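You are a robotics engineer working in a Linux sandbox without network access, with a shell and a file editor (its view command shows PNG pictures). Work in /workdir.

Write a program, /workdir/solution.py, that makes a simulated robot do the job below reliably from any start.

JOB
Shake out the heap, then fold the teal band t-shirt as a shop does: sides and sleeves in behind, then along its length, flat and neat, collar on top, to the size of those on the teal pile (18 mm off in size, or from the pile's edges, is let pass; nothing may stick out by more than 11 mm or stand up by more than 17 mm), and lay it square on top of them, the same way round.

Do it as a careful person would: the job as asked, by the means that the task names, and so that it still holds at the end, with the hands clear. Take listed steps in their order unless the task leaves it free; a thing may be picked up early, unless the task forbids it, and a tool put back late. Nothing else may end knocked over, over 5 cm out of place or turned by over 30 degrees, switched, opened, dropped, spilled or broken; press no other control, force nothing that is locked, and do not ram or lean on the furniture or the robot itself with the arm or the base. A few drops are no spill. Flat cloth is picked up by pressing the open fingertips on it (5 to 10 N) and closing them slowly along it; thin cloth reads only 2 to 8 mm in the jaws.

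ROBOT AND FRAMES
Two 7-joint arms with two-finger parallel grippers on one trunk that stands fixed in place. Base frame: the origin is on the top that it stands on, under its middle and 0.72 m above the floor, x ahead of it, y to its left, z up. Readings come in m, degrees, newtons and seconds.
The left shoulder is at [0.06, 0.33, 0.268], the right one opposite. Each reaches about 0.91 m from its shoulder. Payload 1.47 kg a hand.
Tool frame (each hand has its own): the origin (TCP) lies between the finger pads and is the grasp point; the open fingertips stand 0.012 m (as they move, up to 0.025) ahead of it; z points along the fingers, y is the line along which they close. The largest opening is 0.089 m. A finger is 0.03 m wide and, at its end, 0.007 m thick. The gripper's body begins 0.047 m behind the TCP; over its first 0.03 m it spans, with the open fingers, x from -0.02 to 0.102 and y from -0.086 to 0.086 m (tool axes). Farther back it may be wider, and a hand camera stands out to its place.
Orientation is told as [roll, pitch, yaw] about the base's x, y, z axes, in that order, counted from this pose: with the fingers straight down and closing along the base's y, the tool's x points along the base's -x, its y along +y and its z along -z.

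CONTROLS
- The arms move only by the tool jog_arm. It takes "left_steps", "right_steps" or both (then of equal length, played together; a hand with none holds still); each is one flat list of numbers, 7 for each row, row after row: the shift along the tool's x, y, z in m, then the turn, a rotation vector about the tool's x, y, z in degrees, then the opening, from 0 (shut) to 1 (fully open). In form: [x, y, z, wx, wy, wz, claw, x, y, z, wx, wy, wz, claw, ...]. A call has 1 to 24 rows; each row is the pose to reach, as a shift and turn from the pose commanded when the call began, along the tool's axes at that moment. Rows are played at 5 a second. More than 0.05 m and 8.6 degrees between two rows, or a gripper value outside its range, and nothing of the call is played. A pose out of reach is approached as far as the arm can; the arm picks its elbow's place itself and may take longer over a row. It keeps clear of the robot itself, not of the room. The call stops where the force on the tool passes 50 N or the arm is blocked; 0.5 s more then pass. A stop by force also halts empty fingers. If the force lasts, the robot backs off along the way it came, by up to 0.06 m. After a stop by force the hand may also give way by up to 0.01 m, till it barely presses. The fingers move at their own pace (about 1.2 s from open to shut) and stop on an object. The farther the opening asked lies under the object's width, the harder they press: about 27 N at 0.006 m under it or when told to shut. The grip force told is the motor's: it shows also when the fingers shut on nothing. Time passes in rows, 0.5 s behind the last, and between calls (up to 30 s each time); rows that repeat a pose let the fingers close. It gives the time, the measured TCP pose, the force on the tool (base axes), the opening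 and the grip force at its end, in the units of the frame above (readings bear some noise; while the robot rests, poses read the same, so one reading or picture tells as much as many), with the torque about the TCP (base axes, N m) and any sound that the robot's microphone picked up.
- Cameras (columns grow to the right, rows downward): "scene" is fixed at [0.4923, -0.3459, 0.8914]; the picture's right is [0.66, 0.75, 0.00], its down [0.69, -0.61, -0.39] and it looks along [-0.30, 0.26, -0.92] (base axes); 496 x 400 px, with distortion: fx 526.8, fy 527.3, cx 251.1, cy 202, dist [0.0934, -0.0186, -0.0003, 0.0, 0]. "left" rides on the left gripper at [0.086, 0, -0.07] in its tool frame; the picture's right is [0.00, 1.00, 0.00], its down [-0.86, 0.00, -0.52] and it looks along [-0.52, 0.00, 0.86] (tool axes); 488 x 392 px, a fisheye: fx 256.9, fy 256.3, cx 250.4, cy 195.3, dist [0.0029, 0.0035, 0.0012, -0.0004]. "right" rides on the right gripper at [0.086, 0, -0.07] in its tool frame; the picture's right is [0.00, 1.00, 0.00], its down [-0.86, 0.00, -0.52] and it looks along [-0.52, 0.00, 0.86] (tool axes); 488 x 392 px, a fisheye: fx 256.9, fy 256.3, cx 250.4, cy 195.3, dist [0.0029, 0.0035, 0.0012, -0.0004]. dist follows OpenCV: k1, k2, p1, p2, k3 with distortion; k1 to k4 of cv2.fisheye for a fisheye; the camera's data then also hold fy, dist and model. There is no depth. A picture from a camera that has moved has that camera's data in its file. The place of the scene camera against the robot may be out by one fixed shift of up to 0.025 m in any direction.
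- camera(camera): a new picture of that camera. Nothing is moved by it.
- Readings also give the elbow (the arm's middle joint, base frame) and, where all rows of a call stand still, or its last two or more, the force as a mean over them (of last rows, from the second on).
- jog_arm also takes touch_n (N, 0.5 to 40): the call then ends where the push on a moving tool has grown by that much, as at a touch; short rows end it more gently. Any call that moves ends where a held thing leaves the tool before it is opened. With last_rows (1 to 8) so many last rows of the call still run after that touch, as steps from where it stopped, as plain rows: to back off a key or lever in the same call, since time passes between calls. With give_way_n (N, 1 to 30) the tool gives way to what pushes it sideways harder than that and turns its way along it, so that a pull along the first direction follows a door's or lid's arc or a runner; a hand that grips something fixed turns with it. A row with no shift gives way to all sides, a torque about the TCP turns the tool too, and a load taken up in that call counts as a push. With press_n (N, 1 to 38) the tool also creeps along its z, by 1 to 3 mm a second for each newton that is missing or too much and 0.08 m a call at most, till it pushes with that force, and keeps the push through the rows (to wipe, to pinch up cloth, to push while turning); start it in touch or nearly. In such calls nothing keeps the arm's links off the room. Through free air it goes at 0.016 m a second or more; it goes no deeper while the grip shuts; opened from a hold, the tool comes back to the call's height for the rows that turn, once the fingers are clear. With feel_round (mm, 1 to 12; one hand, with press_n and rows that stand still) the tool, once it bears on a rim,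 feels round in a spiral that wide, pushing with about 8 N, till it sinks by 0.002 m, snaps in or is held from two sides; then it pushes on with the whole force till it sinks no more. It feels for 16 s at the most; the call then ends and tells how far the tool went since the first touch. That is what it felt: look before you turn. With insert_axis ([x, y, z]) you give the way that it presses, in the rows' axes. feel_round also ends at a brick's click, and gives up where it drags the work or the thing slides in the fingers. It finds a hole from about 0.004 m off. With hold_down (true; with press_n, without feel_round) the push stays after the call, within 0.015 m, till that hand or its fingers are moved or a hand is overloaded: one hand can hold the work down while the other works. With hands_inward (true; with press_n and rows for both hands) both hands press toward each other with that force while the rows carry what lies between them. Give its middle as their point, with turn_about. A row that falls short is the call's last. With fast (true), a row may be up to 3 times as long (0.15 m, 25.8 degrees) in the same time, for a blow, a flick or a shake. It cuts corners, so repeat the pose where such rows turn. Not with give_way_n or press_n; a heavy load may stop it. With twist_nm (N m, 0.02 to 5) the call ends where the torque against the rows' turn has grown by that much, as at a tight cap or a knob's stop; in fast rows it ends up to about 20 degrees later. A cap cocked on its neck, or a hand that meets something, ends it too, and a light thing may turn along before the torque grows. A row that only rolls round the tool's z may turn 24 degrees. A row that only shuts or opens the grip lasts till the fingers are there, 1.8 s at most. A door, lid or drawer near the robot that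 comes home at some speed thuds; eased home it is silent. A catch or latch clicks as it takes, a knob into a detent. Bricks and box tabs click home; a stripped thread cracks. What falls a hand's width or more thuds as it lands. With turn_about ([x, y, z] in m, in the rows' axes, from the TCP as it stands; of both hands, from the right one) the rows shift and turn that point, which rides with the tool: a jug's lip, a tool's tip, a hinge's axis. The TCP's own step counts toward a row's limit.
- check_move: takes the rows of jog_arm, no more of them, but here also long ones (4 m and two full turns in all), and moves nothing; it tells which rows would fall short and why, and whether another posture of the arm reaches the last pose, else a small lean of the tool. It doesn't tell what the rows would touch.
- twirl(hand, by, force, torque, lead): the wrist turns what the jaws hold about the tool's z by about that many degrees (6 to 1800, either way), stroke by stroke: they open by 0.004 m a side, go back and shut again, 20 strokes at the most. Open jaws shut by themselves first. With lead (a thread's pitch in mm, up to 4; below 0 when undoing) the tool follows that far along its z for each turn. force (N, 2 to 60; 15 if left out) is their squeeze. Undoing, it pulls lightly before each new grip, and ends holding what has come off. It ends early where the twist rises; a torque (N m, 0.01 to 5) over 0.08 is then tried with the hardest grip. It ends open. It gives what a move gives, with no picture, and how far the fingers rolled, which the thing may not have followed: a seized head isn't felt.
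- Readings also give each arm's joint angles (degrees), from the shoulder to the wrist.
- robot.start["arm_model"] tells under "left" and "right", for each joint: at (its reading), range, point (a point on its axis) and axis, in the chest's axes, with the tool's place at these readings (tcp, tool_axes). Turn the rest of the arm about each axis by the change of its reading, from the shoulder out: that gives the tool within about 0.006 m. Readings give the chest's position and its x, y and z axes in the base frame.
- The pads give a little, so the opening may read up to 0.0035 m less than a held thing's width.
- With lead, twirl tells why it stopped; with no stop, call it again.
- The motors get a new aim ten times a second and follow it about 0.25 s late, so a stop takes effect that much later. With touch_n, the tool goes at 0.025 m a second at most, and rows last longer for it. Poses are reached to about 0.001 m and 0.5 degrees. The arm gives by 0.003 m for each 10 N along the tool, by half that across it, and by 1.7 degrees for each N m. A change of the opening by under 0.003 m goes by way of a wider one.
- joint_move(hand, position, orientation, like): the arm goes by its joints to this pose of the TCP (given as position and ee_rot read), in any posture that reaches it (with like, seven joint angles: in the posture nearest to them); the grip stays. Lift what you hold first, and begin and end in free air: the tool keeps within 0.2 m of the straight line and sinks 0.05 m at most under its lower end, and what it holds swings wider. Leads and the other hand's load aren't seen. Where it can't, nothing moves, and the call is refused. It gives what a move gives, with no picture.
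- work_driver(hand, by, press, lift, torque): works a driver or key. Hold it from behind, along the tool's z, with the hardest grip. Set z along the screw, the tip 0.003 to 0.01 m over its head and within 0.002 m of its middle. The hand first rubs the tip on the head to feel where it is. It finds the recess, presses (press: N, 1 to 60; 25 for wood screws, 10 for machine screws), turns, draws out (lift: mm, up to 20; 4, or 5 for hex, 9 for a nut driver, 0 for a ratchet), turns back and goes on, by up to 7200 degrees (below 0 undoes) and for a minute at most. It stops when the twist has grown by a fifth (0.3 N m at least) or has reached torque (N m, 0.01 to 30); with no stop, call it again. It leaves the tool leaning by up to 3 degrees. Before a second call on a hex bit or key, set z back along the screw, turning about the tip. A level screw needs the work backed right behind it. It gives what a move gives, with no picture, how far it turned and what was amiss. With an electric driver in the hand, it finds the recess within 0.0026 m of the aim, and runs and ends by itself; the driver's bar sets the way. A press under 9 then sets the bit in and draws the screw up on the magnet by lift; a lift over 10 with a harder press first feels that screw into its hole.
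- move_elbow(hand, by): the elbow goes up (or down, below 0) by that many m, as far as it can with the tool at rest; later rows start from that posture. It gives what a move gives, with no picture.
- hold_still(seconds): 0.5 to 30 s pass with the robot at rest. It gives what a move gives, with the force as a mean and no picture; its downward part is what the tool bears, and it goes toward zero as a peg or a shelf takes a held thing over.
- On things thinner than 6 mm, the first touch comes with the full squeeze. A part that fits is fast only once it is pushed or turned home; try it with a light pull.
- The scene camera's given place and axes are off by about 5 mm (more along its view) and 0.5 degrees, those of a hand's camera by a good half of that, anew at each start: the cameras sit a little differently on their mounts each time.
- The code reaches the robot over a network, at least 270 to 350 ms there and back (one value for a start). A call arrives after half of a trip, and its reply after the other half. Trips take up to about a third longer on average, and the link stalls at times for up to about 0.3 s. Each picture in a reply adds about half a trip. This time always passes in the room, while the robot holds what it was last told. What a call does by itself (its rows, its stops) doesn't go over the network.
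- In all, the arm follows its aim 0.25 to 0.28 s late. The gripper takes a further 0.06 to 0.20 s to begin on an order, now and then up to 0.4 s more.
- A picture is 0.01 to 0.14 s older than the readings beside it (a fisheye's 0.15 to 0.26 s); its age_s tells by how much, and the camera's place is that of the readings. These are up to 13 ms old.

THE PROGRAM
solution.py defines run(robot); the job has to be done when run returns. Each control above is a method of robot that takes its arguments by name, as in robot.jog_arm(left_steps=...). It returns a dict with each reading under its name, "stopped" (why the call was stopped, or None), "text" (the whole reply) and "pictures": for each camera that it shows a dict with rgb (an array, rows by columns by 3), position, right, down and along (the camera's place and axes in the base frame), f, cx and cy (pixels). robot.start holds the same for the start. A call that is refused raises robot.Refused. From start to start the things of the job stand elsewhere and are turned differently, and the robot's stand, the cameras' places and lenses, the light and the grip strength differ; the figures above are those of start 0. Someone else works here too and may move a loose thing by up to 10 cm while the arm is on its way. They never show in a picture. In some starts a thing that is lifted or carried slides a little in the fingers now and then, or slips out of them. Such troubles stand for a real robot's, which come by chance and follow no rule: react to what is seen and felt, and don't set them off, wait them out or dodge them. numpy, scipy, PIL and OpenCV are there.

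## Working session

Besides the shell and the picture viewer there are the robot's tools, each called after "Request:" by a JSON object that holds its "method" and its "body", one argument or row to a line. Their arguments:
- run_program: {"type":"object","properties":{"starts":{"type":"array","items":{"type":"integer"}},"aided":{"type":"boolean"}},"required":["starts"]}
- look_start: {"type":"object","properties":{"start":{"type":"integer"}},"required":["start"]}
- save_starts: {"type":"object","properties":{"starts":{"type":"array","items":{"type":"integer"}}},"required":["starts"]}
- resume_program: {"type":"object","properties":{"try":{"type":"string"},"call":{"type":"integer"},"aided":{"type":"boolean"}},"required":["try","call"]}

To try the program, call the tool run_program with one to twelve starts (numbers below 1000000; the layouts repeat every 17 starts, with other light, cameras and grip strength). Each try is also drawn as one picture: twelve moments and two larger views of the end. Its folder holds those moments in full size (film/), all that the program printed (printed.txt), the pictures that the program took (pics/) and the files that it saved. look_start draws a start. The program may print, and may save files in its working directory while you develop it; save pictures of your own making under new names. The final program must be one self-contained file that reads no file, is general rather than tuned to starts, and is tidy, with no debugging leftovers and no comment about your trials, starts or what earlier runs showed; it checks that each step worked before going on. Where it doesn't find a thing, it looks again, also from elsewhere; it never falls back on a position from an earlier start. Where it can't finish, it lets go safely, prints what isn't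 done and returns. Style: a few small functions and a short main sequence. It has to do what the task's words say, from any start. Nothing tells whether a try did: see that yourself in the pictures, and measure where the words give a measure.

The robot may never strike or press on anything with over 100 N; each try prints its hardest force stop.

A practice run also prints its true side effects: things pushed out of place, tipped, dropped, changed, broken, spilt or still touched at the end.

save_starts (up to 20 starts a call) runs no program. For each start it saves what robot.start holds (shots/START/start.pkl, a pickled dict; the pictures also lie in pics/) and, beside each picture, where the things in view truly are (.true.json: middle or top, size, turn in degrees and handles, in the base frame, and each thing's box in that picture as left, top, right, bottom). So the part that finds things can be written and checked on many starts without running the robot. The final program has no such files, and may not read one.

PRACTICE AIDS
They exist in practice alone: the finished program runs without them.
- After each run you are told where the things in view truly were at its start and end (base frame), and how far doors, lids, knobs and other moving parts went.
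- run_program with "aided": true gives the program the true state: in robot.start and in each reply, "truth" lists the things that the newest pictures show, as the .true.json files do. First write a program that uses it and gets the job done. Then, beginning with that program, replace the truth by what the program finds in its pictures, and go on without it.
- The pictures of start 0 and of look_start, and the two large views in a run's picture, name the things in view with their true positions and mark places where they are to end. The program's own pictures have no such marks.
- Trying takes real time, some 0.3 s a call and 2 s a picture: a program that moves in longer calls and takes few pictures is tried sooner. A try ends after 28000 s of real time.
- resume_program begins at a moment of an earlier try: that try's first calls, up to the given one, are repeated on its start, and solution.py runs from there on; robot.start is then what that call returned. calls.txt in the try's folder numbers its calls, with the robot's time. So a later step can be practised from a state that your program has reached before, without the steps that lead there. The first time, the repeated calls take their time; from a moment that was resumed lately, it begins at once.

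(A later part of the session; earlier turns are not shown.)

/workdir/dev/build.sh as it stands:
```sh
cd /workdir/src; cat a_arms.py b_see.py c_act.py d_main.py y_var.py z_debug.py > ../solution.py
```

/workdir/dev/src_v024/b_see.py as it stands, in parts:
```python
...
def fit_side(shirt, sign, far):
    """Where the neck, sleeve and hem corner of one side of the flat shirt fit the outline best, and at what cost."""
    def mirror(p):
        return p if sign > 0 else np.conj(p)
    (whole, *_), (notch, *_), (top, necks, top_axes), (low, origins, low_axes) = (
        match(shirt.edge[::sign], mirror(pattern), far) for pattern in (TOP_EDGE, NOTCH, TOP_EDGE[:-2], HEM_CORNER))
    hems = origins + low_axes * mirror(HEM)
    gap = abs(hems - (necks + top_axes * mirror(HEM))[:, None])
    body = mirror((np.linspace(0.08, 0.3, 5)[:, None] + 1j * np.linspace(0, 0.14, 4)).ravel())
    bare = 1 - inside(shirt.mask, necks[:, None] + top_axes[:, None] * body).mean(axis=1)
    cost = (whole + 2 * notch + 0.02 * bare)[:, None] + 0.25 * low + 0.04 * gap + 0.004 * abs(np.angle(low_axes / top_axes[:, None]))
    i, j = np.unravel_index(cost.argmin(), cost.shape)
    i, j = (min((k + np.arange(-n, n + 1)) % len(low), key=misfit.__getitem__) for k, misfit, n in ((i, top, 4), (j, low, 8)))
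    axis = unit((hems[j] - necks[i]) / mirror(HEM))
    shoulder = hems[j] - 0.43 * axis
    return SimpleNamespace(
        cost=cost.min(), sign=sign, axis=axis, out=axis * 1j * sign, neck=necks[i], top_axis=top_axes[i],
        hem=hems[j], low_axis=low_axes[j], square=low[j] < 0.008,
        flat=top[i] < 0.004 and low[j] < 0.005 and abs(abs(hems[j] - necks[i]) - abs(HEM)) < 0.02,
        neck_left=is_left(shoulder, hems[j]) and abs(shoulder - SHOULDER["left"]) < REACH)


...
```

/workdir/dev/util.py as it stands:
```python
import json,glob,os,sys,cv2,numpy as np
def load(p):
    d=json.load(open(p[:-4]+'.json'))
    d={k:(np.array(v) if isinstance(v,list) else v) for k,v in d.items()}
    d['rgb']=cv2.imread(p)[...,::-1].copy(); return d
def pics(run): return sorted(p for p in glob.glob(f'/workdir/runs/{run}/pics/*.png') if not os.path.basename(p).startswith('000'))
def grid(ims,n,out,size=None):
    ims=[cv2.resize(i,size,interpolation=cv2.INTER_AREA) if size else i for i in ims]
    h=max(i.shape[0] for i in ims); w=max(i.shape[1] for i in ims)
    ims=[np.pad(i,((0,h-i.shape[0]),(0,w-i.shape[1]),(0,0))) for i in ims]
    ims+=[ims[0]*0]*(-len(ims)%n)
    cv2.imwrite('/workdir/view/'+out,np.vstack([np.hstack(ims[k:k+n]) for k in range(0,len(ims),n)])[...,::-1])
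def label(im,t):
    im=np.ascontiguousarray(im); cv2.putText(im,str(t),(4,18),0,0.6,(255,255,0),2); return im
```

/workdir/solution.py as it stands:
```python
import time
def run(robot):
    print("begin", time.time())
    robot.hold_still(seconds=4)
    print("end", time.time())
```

```bash
cd /workdir; cat dev/dry.py; cat dev/fake.py; cat dev/fin.py; cat dev/states.py; cat dev/acts.py; cat dev/lg.py; cat dev/m2.py
```

```text
import sys,os; sys.path[:0]=['/workdir/dev','/workdir']
os.environ['START']=sys.argv[1]
import numpy as np, cv2, fake, solution as S
LAY = {0:(.54,-.43,.367+.267j,93),1:(.645,-.37,.412+.301j,95),2:(.595,-.43,.372+.262j,76),4:(.6,-.53,.358+.209j,105),5:(.64,-.38,.417+.356j,111),6:(.635,-.37,.423+.336j,74),7:(.69,-.43,.455+.29j,80),8:(.64,-.37,.441+.349j,82),9:(.74,-.37,.54+.341j,106),10:(.69,-.43,.544+.263j,107),11:(.55,-.43,.317+.296j,74),12:(.55,-.43,.345+.251j,99),13:(.74,-.37,.541+.345j,107),14:(.74,-.37,.557+.3j,97),15:(.74,-.38,.536+.32j,111),16:(.545,-.48,.319+.206j,75)}
start=int(sys.argv[1]); collar=-1; quiet=len(sys.argv)<3
far,right,pc,yaw=LAY[start%17]; pa=np.exp(1j*np.radians(yaw-90))
half=np.r_[S.TOP_EDGE[4:],0.19+0.174j,S.HEM,0.48]
fold=np.array([0.015,0.011+0.03j,S.NECK,0.008+0.07j,0.023+0.1j,0.48+0.1j,0.48])
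def shape(a,b,x,y,ink=True,collar=1):
    ax=-1j*collar; P=np.r_[a,b.conj()[::-1]]; P=P if (1j*ax).real>0 else P.conj()
    return x+1j*y+(P-0.24)*ax, ink and x+1j*y+(0.15-0.24)*ax
state={'k':-1,'stack':False}
def shapes(m):
    circ=np.exp(1j*np.linspace(0,6.28,20))
    x=np.clip(far-.38,.225,.27)+.105
    return [(far-.13-.2j+0.1*circ,None),(0.38+1j*m+0.06*circ.real+0.15j*circ.imag,None),(0.38+1j*(m-.05)+0.06*circ.real+0.18j*circ.imag,None),
      (np.array([.22+.25j,.27-.25j,.51+.05j])+1j*m,None), shape(half,half,0.37,m,collar=-1), shape(half,half,0.37,m), shape(half,fold,x,m,None), shape(fold,fold,x,m,None),
      (x-.095j+np.array([.107+.122j,.107-.122j,-.107-.122j,-.107+.122j]),x-.055j)]
def paint(xy):
    z=xy[...,0]+1j*xy[...,1]; im=np.zeros(z.shape+(3,),'u1'); im[:]=(110,75,45)
    im[(z.real<far)&(z.imag>right)]=(165,145,120)
    cam=complex(*state['cam'][:2]); h=0.055 if state['stack'] else 0.035
    l=(cam+(z-cam)*(1-h/state['cam'][2])-pc)/pa; im[(abs(l.real)<.122)&(abs(l.imag)<.1075)]=(58,94,80) if state['stack'] else (42,88,75); im[abs(l-.04)<.03]=(220,180,100)
    if state['k']>=0 and not state['stack']:
        P,ink=shapes(state['m'])[min(state['k'],8)]; m=np.zeros(S.GRID.shape,'u1'); c=(S.CORNER-P)/S.CELL
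        cv2.fillPoly(m,[np.c_[c.imag,c.real].round().astype('i4')],1); im[S.inside(m,z)>0]=(58,94,80)
        if ink: im[abs(z-ink)<.03]=(220,180,100)
    return im
fs=S.find_shirt
def find(arms,room,*a,**k):
    state['k']+=1; state['m']=room.middle; return fs(arms,room,*a,**k)
S.find_shirt=find
S.hook('pat_flat',lambda *a:state.update(stack=True))
class F(fake.Fake):
    def jog_arm(s,**k):
        if 'touch_n' in k:
            for h in s.p:
                if h+'_steps' in k: k[h+'_steps']=k[h+'_steps'][:14]
            r=super().jog_arm(**k); r['stopped']='the force on the tool changed by as much as was asked'; return r
        return super().jog_arm(**k)
    def camera(s,camera):
        state['cam']=s.p[camera]+s.R[camera].apply([.086,0,-.07]); return super().camera(camera)
    def out(s,**k):
        r=super().out(**k); r['text']=''; r['stopped']=None; r['truth']=[]
        for h in s.p:
            if abs(s.q[h][6])>165: print('  !! J7',h,s.n,s.q[h].round())
        return r
if quiet: S.say=lambda *a: None if str(a[0]).startswith(('  [','SEEN','ROOM','  ')) else print(*[x for x in a if isinstance(x,str)],'call',rb.n,'t',round(rb.r['time']))
S.LAST_ATTEMPT=1
rb=F(start%17,fake.painter(paint)); S.run(rb); print('time',rb.r['time'])
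"""A kinematic stand-in for the robot, to catch programming errors before a real try."""
import sys,pickle,numpy as np
sys.path.insert(0,'/workdir/dev')
from scipy.spatial.transform import Rotation as Rot
import kin
D=Rot.from_matrix(np.diag([-1.,1,-1]))
class Refused(Exception): pass
class Fake:
    Refused=Refused
    def __init__(s,start,pic_fn=None,ik=True):
        s.start=pickle.load(open(f'/workdir/shots/{start}/start.pkl','rb')); s.r=dict(s.start); s.pic_fn=pic_fn; s.ik=ik; s.n=0
        s.p={h:np.array(s.r[h+'_position']) for h in('left','right')}; s.R={h:Rot.from_euler('xyz',s.r[h+'_ee_rot'],degrees=True)*D for h in s.p}
        s.q={h:np.array(s.r[h+'_joint angles']) for h in s.p}; s.c={h:1 for h in s.p}
    def out(s,**k):
        for h in s.p:
            s.r[h+'_position']=s.p[h].round(4).tolist(); s.r[h+'_ee_rot']=(s.R[h]*D.inv()).as_euler('xyz',degrees=True).tolist()
            s.r[h+'_joint angles']=s.q[h].tolist(); s.r[h+'_grip_width']=max(0.0035,s.c[h]*0.089); s.r[h+'_grasp_force']=27 if s.c[h]==0 else 0
        return dict(s.r,**{'pictures':{},**k})
    def jog_arm(s,left_steps=None,right_steps=None,fast=False,**o):
        s.n+=1; rows={h:np.reshape(v,(-1,7)) for h,v in (('left',left_steps),('right',right_steps)) if v is not None}
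        assert len({len(v) for v in rows.values()})==1
        n=len(next(iter(rows.values()))); assert 1<=n<=24
        p0=dict(s.p);R0=dict(s.R);k=3 if fast else 1
        for i in range(n):
            for h,v in rows.items():
                p=p0[h]+R0[h].apply(v[i,:3]);R=R0[h]*Rot.from_rotvec(v[i,3:6],degrees=True)
                assert np.linalg.norm(p-s.p[h])<=0.05*k and np.degrees((R*s.R[h].inv()).magnitude())<=8.6*k and 0<=v[i,6]<=1,(h,i)
                s.p[h],s.R[h],s.c[h]=p,R,v[i,6]
                if s.ik and (i%2==0 or i==n-1):
                    s.q[h],e,er=kin.ik(h,p,R,s.q[h])
                    if e>0.004 or er>2: print('  !! IK call',s.n,'row',i,h,p.round(3),round(e,3),round(er,1),s.q[h].round())
            if s.ik and (i%2==0 or i==n-1):
                d=gap(s.q)
                if d<0.02: print('  !! arms close call',s.n,'row',i,round(d,3),s.p['left'].round(2),s.p['right'].round(2))
        s.r['time']+=0.85+0.2*n
        return s.out()
    def joint_move(s,hand,position,orientation,like=None):
        s.p[hand]=np.array(position);s.R[hand]=Rot.from_euler('xyz',orientation,degrees=True)*D
        s.q[hand],e,er=kin.ik(hand,s.p[hand],s.R[hand],np.array(like,float))
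        if e>0.004: print('  !! IK swing',hand,e)
        return s.out()
    def hold_still(s,seconds): return s.out()
    def camera(s,camera):
        pic=dict(s.start['pictures'][camera])
        if camera!='scene':
            R=s.R[camera]; pic.update(position=s.p[camera]+R.apply([.086,0,-.07]),right=R.apply([0,1,0]),down=R.apply([-.8557,0,-.5175]),along=R.apply([-.5175,0,.8557]))
            if s.pic_fn: pic['rgb']=s.pic_fn(pic)
        return s.out(pictures={camera:pic},truth=[{'name':'band','own_corners':[[.31,-.25,0],[.53,-.25,0],[.53,.01,0],[.31,.01,0]],'neck':0,'lies_open':0.9,'top_z':0}])
def balls(h,q):
    p,R,pts,_=kin.fk(h,q)
    seg=lambda a,b,r,n:[(*(a+(b-a)*t),r) for t in np.linspace(0,1,n)]
    return np.array(seg(pts[0]*[1,1,0],pts[0],.06,4)+seg(pts[0],pts[3],.06,5)+seg(pts[3],pts[5],.055,6)+seg(pts[5],pts[6],.05,2)+seg(pts[6],p-R[:,2]*.06,.05,3)+[(*p,.025),(*(p+R@[.086,0,-.07]),.025)])
def gap(q):
    a,b=balls('left',q['left']),balls('right',q['right'])
    return (np.linalg.norm(a[:,None,:3]-b[None,:,:3],axis=2)-a[:,None,3]-b[None,:,3]).min()
def painter(fn):
    def paint(pic):
        v,u=np.mgrid[:392,:488]; x=(u-pic['cx'])/pic['f']; y=(v-pic['cy'])/pic['fy']; t=np.hypot(x,y)+1e-9
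        d=(np.sin(t)/t*x)[...,None]*pic['right']+(np.sin(t)/t*y)[...,None]*pic['down']+np.cos(t)[...,None]*pic['along']
        k=-pic['position'][2]/np.minimum(d[...,2],-1e-3); return fn(pic['position'][:2]+d[...,:2]*k[...,None])
    return paint
import sys,re; sys.path[:0]=['/workdir/dev','/workdir']
from util import *
import solution as S
def px(z): c=(S.CORNER-z)/S.CELL; return np.array([c.imag,c.real]).T
ims=[]
for s in sys.argv[2:]:
    run=f'{sys.argv[1]}_start{s}'; ps=pics(run); k=-1; row=[]; pile=None
    for l in open(f'/workdir/runs/{run}/log.txt'):
        if ' camera ' in l: k+=1
        if l.startswith('  pile'): pile=eval(l[7:])
        m=re.match(r'(STRIP|PACKET|STACK) (\{.*?\})',l)
        if m:
            b=eval(m[2]); z={'STRIP':.007,'PACKET':.016,'STACK':.055}[m[1]]; x,y=px(b['centre']).astype(int); w=135 if m[1]=='STRIP' else 85
            for kk in ([k-1,k] if m[1]=='STACK' else [k]):
                im=(255*(S.from_above(load(ps[kk]),z)/255.)**0.7).astype('u1'); im=cv2.resize(im[y-85:y+85,x-w:x+w],None,fx=2.5,fy=2.5,interpolation=cv2.INTER_CUBIC)
                for bb,col in [(b,(255,0,0))]+([(pile,(255,255,255))] if m[1]=='STACK' else []):
                    c=np.array([1+1j,1-1j,-1-1j,-1+1j])/2; c=bb['centre']+bb['axis']*(c.real*bb['length']+1j*c.imag*bb['width'])
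                    cv2.polylines(im,[((px(c)-[x-w,y-85]+.3)*2.5).astype('i4')],1,col,1)
                if m[1]=='STRIP' and row: ims.append(np.hstack(row)); row=[]
                row.append(label(im,'%s %s %.0fx%.0f'%(s,m[1],b['length']*1e3,b['width']*1e3)))
    if row: ims.append(np.hstack(row))
if not os.environ.get('ALL'): ims=[i for i in ims if i.shape[1]>700]
grid(ims,1,'a.png')
import sys,re; sys.path[:0]=['/workdir/dev','/workdir']
from m2 import *
import data
run=sys.argv[1]; rows=[]; N=int(os.environ.get('N',6)); skip=int(os.environ.get('SKIP',0))
for s in sys.argv[2:]:
    row=[analyse(st.p,st.room,st.tag+' '+st.act,st.truth) for st in data.states(f'{run}_start{s}')[skip:][:int(os.environ.get('MAX',99))]]
    rows+=[row[k:k+N] for k in range(0,len(row),N)]
n=max(map(len,rows)); w=int(min(400,2000/n))
grid([i for r in rows for i in r+[rows[0][0]*0]*(n-len(r))],n,'a.png',(w,int(w*360/430)))
import sys,re,glob
for d in sorted(glob.glob(f'/workdir/runs/{sys.argv[1]}_start*'),key=lambda s:int(s.split('start')[1])):
    out=[];t=0;n=0
    for l in open(d+'/log.txt'):
        m=re.search(r't=(\d+\.\d) #(\d+)',l)
        if m: t=float(m[1]);n=int(m[2])
        if re.match('SHAKE|SIDE|CORNERS|TUCK|STRIP|PACKET|SETBACK|[A-Z]{3,}',l) and not l.startswith(('SEEN','ROOM')):
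            w=l.split()[0]; out.append(f'{w}@{n}'+('('+l[8:60].strip()+')' if w=='SETBACK' else ''))
    print(d.split('/')[-1],' '.join(out))
import sys,re
run,s,a,b=sys.argv[1:5]; n=0
for l in open(f'/workdir/runs/{run}_start{s}/log.txt'):
    m=re.search(r'#(\d+)',l)
    if m: n=int(m[1])
    if int(a)<=n<=int(b) and not l.startswith(('ROOM','     truth')) and ' camera' not in l:
        l=re.sub(r'^  \[.*?\] |jog_arm |stopped in |the push on the tool.*?asked|; the commanded.*?one|np.complex128|np.float64','',l.rstrip())
        if len(sys.argv)<6: l=re.sub(r' q\[.*?\]','',l)
        print(re.sub(r'(\d\.\d{3})\d+',r'\1',l).replace(', ',',')[:260])
import sys; sys.path[:0]=['/workdir/dev','/workdir']
from util import *
import solution as S
from types import SimpleNamespace as NS
S.say=lambda *a:None
def px(z): c=(S.CORNER-z)/S.CELL; return (int(round(c.imag)),int(round(c.real)))
def analyse(p,room=NS(far=0.8,right=-0.55),tag='',truth=None):
    pic=load(p); im=(255*(S.from_above(pic,0.004)/255.)**0.7).astype('u1')
    shirt=S.find_shirt(NS(picture=lambda h:pic),room,'right')
    if shirt:
        side=S.find_side(shirt,room.far); f=(lambda p:p) if side.sign>0 else np.conj
        if side.cost<0.03:
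            cv2.polylines(im,[np.array([px(side.neck+side.top_axis*p) for p in f(S.TOP_EDGE)])],0,(255,0,0),1)
            cv2.polylines(im,[np.array([px(side.hem+side.low_axis*p) for p in f(S.HEM_CORNER-S.HEM)])],0,(255,0,0),1)
        cr=S.first_crease(shirt,side)
        for c in S.best_corners(shirt,side,[0.25+.2j,0.9-.3j]) or (): cv2.circle(im,px(c),5,(255,0,255),2)
    if truth:
        cv2.circle(im,px(complex(*truth['neck'][:2])),4,(255,255,255),-1)
        for k,c in enumerate(truth['own_corners']): cv2.circle(im,px(complex(*c[:2])),4,(0,0,255) if k<2 else (255,255,0),-1)
    im=im[60:420,155:585].copy()
    if shirt:
        cv2.putText(im,'c%.1f a%.0f %s %s %s'%(side.cost*1e3,shirt.area*1e3,'UP' if shirt.face_up else '','CR' if cr else '','flat' if side.flat else ''),(5,350),0,0.8,(255,255,255),2)
    return label(im,tag)
```

```bash
cd /workdir; python dev/acts.py 024; python dev/acts.py 023; cat dev/data.py; grep -h "truth" runs/024_start72/log.txt | head -3; ls runs | tail -40
```

```text
024_start68 SHAKE@6 SETBACK@31(the shirt hangs too short) ENDSHAKE@45 SIDE@86 CORNERS@102 CORNERS@118 SETBACK@118(the hands would come too near each other)
024_start69 SHAKE@6 CORNERS@46 CORNERS@62 SIDE@78 SIDE@94 SIDE@110 CORNERS@126 SIDE@142 SIDE@158 CORNERS@174 SETBACK@186(the shirt does not come to lie flat)
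024_start70 SHAKE@6 CORNERS@46 CORNERS@62 CORNERS@78 SIDE@94 FOLD@110 STRIP@121 PACKET@133 PAT@145 STACK@150 SETBACK@150(the shirt on the pile is not neat)
024_start72 SHAKE@6 SIDE@48 SIDE@64 SIDE@80 FOLD@96 STRIP@107 SETBACK@115(the left hand fell short)
024_start73 SHAKE@6 ENDSHAKE@46 CORNERS@87 CORNERS@103 CORNERS@119 SIDE@135 SIDE@151 FOLD@167 STRIP@178 SETBACK@185(the left hand fell short)
024_start74 SHAKE@6 CORNERS@46 SIDE@62 SIDE@78 FOLD@94 STRIP@105 SETBACK@116(the left hand fell short)
024_start75 SHAKE@6 ENDSHAKE@46 CORNERS@87 CORNERS@103 CORNERS@119 CORNERS@135 SIDE@151 FOLD@167 STRIP@178 PACKET@190 PAT@202 STACK@207 SETBACK@207(the shirt on the pile is not neat)
024_start77 SHAKE@6 CORNERS@46 CORNERS@62 SIDE@78 SIDE@94 SIDE@110 FOLD@126 STRIP@137 PACKET@149 SETBACK@149(the packet does not show its front as the pile does)
024_start78 SHAKE@6 CORNERS@46 SIDE@62 SIDE@78 FOLD@94 STRIP@105 SETBACK@114(the left hand fell short)
024_start79 SHAKE@6 CORNERS@46 CORNERS@62 CORNERS@78 SIDE@94 SIDE@110 FOLD@126 STRIP@137 SETBACK@143(stopped in row 4 (right hand): the held thing left t)
024_start82 SHAKE@6 CORNERS@46 SIDE@62 SIDE@78 SIDE@94 SIDE@110 FOLD@126 STRIP@137 SETBACK@146(the left hand fell short)
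024_start84 SHAKE@6 ENDSHAKE@46 CORNERS@87 CORNERS@103 SIDE@119 CORNERS@135 CORNERS@151 CORNERS@167 SETBACK@179(the shirt does not come to lie flat)
023_start51 SHAKE@6 SETBACK@24(the shirt hangs too short) ENDSHAKE@35 CORNERS@66 CORNERS@77 SETBACK@83(the fingers took no cloth) SHAKE@89 SETBACK@97(the fingers took no cloth) CORNERS@103 SETBACK@109(the fingers took no cloth)
023_start52 SHAKE@6 CORNERS@35 SETBACK@41(the fingers took no cloth) CORNERS@48 SETBACK@54(the fingers took no cloth) SHAKE@60 SETBACK@68(the fingers took no cloth) CORNERS@74 SETBACK@80(the fingers took no cloth) SHAKE@86 SETBACK@94(the fingers took no cloth) CORNERS@100 SETBACK@106(the fingers took no cloth) SHAKE@112 SETBACK@120(the fingers took no cloth)
023_start53 SHAKE@6 CORNERS@35 SIDE@46 SIDE@57 FOLD@68 STRIP@74 SETBACK@79(the fingers took no cloth) CORNERS@85 SIDE@96 SIDE@107 FOLD@120 STRIP@126 PACKET@132 PAT@142 STACK@147 SETBACK@147(the shirt does not lie square on the pile)
023_start55 SHAKE@6 ENDSHAKE@35 CORNERS@64 CORNERS@75 SETBACK@81(the fingers took no cloth) CORNERS@88 SETBACK@94(the fingers took no cloth) SHAKE@100 SETBACK@108(the fingers took no cloth)
023_start56 SHAKE@6 CORNERS@35 SETBACK@41(the fingers took no cloth) CORNERS@48 SETBACK@54(the fingers took no cloth) SHAKE@60 SETBACK@68(the fingers took no cloth) CORNERS@74 SETBACK@80(the fingers took no cloth) SHAKE@86 SETBACK@94(the fingers took no cloth) CORNERS@100 SETBACK@106(the fingers took no cloth) SHAKE@112 SETBACK@120(the fingers took no cloth)
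023_start57 SHAKE@6 CORNERS@35 CORNERS@46 CORNERS@57 SIDE@68 FOLD@79 STRIP@85 PACKET@91 PAT@101 STACK@106 DONE@106
023_start58 SHAKE@6 ENDSHAKE@35 SIDE@64 SIDE@75 SIDE@86 FOLD@97 STRIP@103 SETBACK@108(the fingers took no cloth)
023_start59 SHAKE@6 CORNERS@35 CORNERS@46 SETBACK@52(the fingers took no cloth) CORNERS@59 SETBACK@65(the fingers took no cloth) SHAKE@71 SETBACK@79(the fingers took no cloth) CORNERS@85 SETBACK@91(the fingers took no cloth) SHAKE@97 SETBACK@105(the fingers took no cloth) CORNERS@111 SETBACK@117(the fingers took no cloth)
023_start61 SHAKE@6 ENDSHAKE@35 SIDE@64 SIDE@75 FOLD@86 STRIP@92 SETBACK@97(the fingers took no cloth) ENDSHAKE@103 CORNERS@132 SETBACK@142(the shirt does not come to lie flat)
023_start62 SHAKE@6 ENDSHAKE@35 CORNERS@64 CORNERS@75 SETBACK@81(the fingers took no cloth) CORNERS@88 SETBACK@94(the fingers took no cloth) SHAKE@100 SETBACK@108(the fingers took no cloth)
023_start63 SHAKE@6 ENDSHAKE@35 CORNERS@64 CORNERS@75 CORNERS@87 CORNERS@99 CORNERS@110 CORNERS@122 SHAKE@134 SETBACK@143(the fingers took no cloth)
023_start67 SHAKE@6 CORNERS@35 CORNERS@46 SETBACK@48(the left hand fell short) CORNERS@54 CORNERS@65 CORNERS@77 CORNERS@88 SIDE@99 SIDE@110 SIDE@121 FOLD@134 STRIP@140 SETBACK@145(the fingers took no cloth)
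import sys,re,pickle; sys.path[:0]=['/workdir/dev','/workdir']
from util import *
from types import SimpleNamespace as NS
def states(*runs):
    out=[]
    for d in sorted(d for r in runs for d in glob.glob(f'/workdir/runs/{r}' if '_' in r else f'/workdir/runs/{r}_start*')):
        if not os.path.exists(d+'/log.txt'): continue
        L=open(d+'/log.txt').read().split('\n'); ps=pics(os.path.basename(d)); k=-1; truth=None; room=NS(far=.8,right=-.55,middle=-.1)
        for i,l in enumerate(L):
            if l.startswith('ROOM'):
                room=NS(far=float(re.search(r'far=(?:np.float64\()?([-\d.]+)',l)[1]),right=float(re.search(r'right=(?:np.float64\()?([-\d.]+)',l)[1]),middle=float(re.search(r'middle=(?:np.float64\()?([-\d.]+)',l)[1]))
            if ' camera ' in l: k+=1; truth=None
            if l.startswith('     truth'): truth=eval(l[10:])
            if l.startswith('SEEN') and k<len(ps):
                act=next((x for x in L[i+1:] if not x.startswith(' ')),'')
                out.append(NS(p=ps[k],tag=d.split('start')[1]+':'+os.path.basename(ps[k])[:3],room=room,truth=truth,act=act[:8].split(' ')[0],run=os.path.basename(d)))
    return out
     truth {'centre': [0.409, -0.328, 0.035], 'corners': [[0.343, -0.408, 0.006], [0.477, -0.428, 0.007], [0.48, -0.267, 0.01], [0.339, -0.222, 0.004]], 'top_z': 0.128, 'own_corners': [[0.338, -0.291, 0.002], [0.414, -0.306, 0.001], [0.383, -0.425, 0.001], [0.384, -0.237, 0.003]], 'lies_open': 0.17, 'neck': [0.472, -0.414, 0.002]}
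     truth {'centre': [0.409, -0.328, 0.035], 'corners': [[0.343, -0.408, 0.006], [0.477, -0.428, 0.007], [0.48, -0.267, 0.01], [0.339, -0.222, 0.004]], 'top_z': 0.128, 'own_corners': [[0.338, -0.291, 0.002], [0.414, -0.306, 0.001], [0.383, -0.425, 0.001], [0.384, -0.237, 0.003]], 'lies_open': 0.17, 'neck': [0.472, -0.414, 0.002]}
     truth {'centre': [0.409, -0.328, 0.035], 'corners': [[0.343, -0.408, 0.006], [0.477, -0.428, 0.007], [0.48, -0.267, 0.01], [0.339, -0.222, 0.004]], 'top_z': 0.128, 'own_corners': [[0.338, -0.291, 0.002], [0.414, -0.306, 0.001], [0.383, -0.425, 0.001], [0.384, -0.237, 0.003]], 'lies_open': 0.17, 'neck': [0.472, -0.414, 0.002]}
020_start1
021_start1
022_start34
022_start35
022_start36
022_start38
022_start39
022_start40
022_start43
022_start45
022_start47
022_start48
022_start49
022_start50
023_start51
023_start52
023_start53
023_start55
023_start56
023_start57
023_start58
023_start59
023_start61
023_start62
023_start63
023_start67
024_start68
024_start69
024_start70
024_start72
024_start73
024_start74
024_start75
024_start77
024_start78
024_start79
024_start82
024_start84
025_start72
026_start74
```

```bash
cd /workdir; sh dev/build.sh; sed -i 's/neck_left/neck_left/' dev/m2.py; N=8 MAX=8 python dev/states.py 024 68 69 84 70 75 79
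```

```text
(no output)
```

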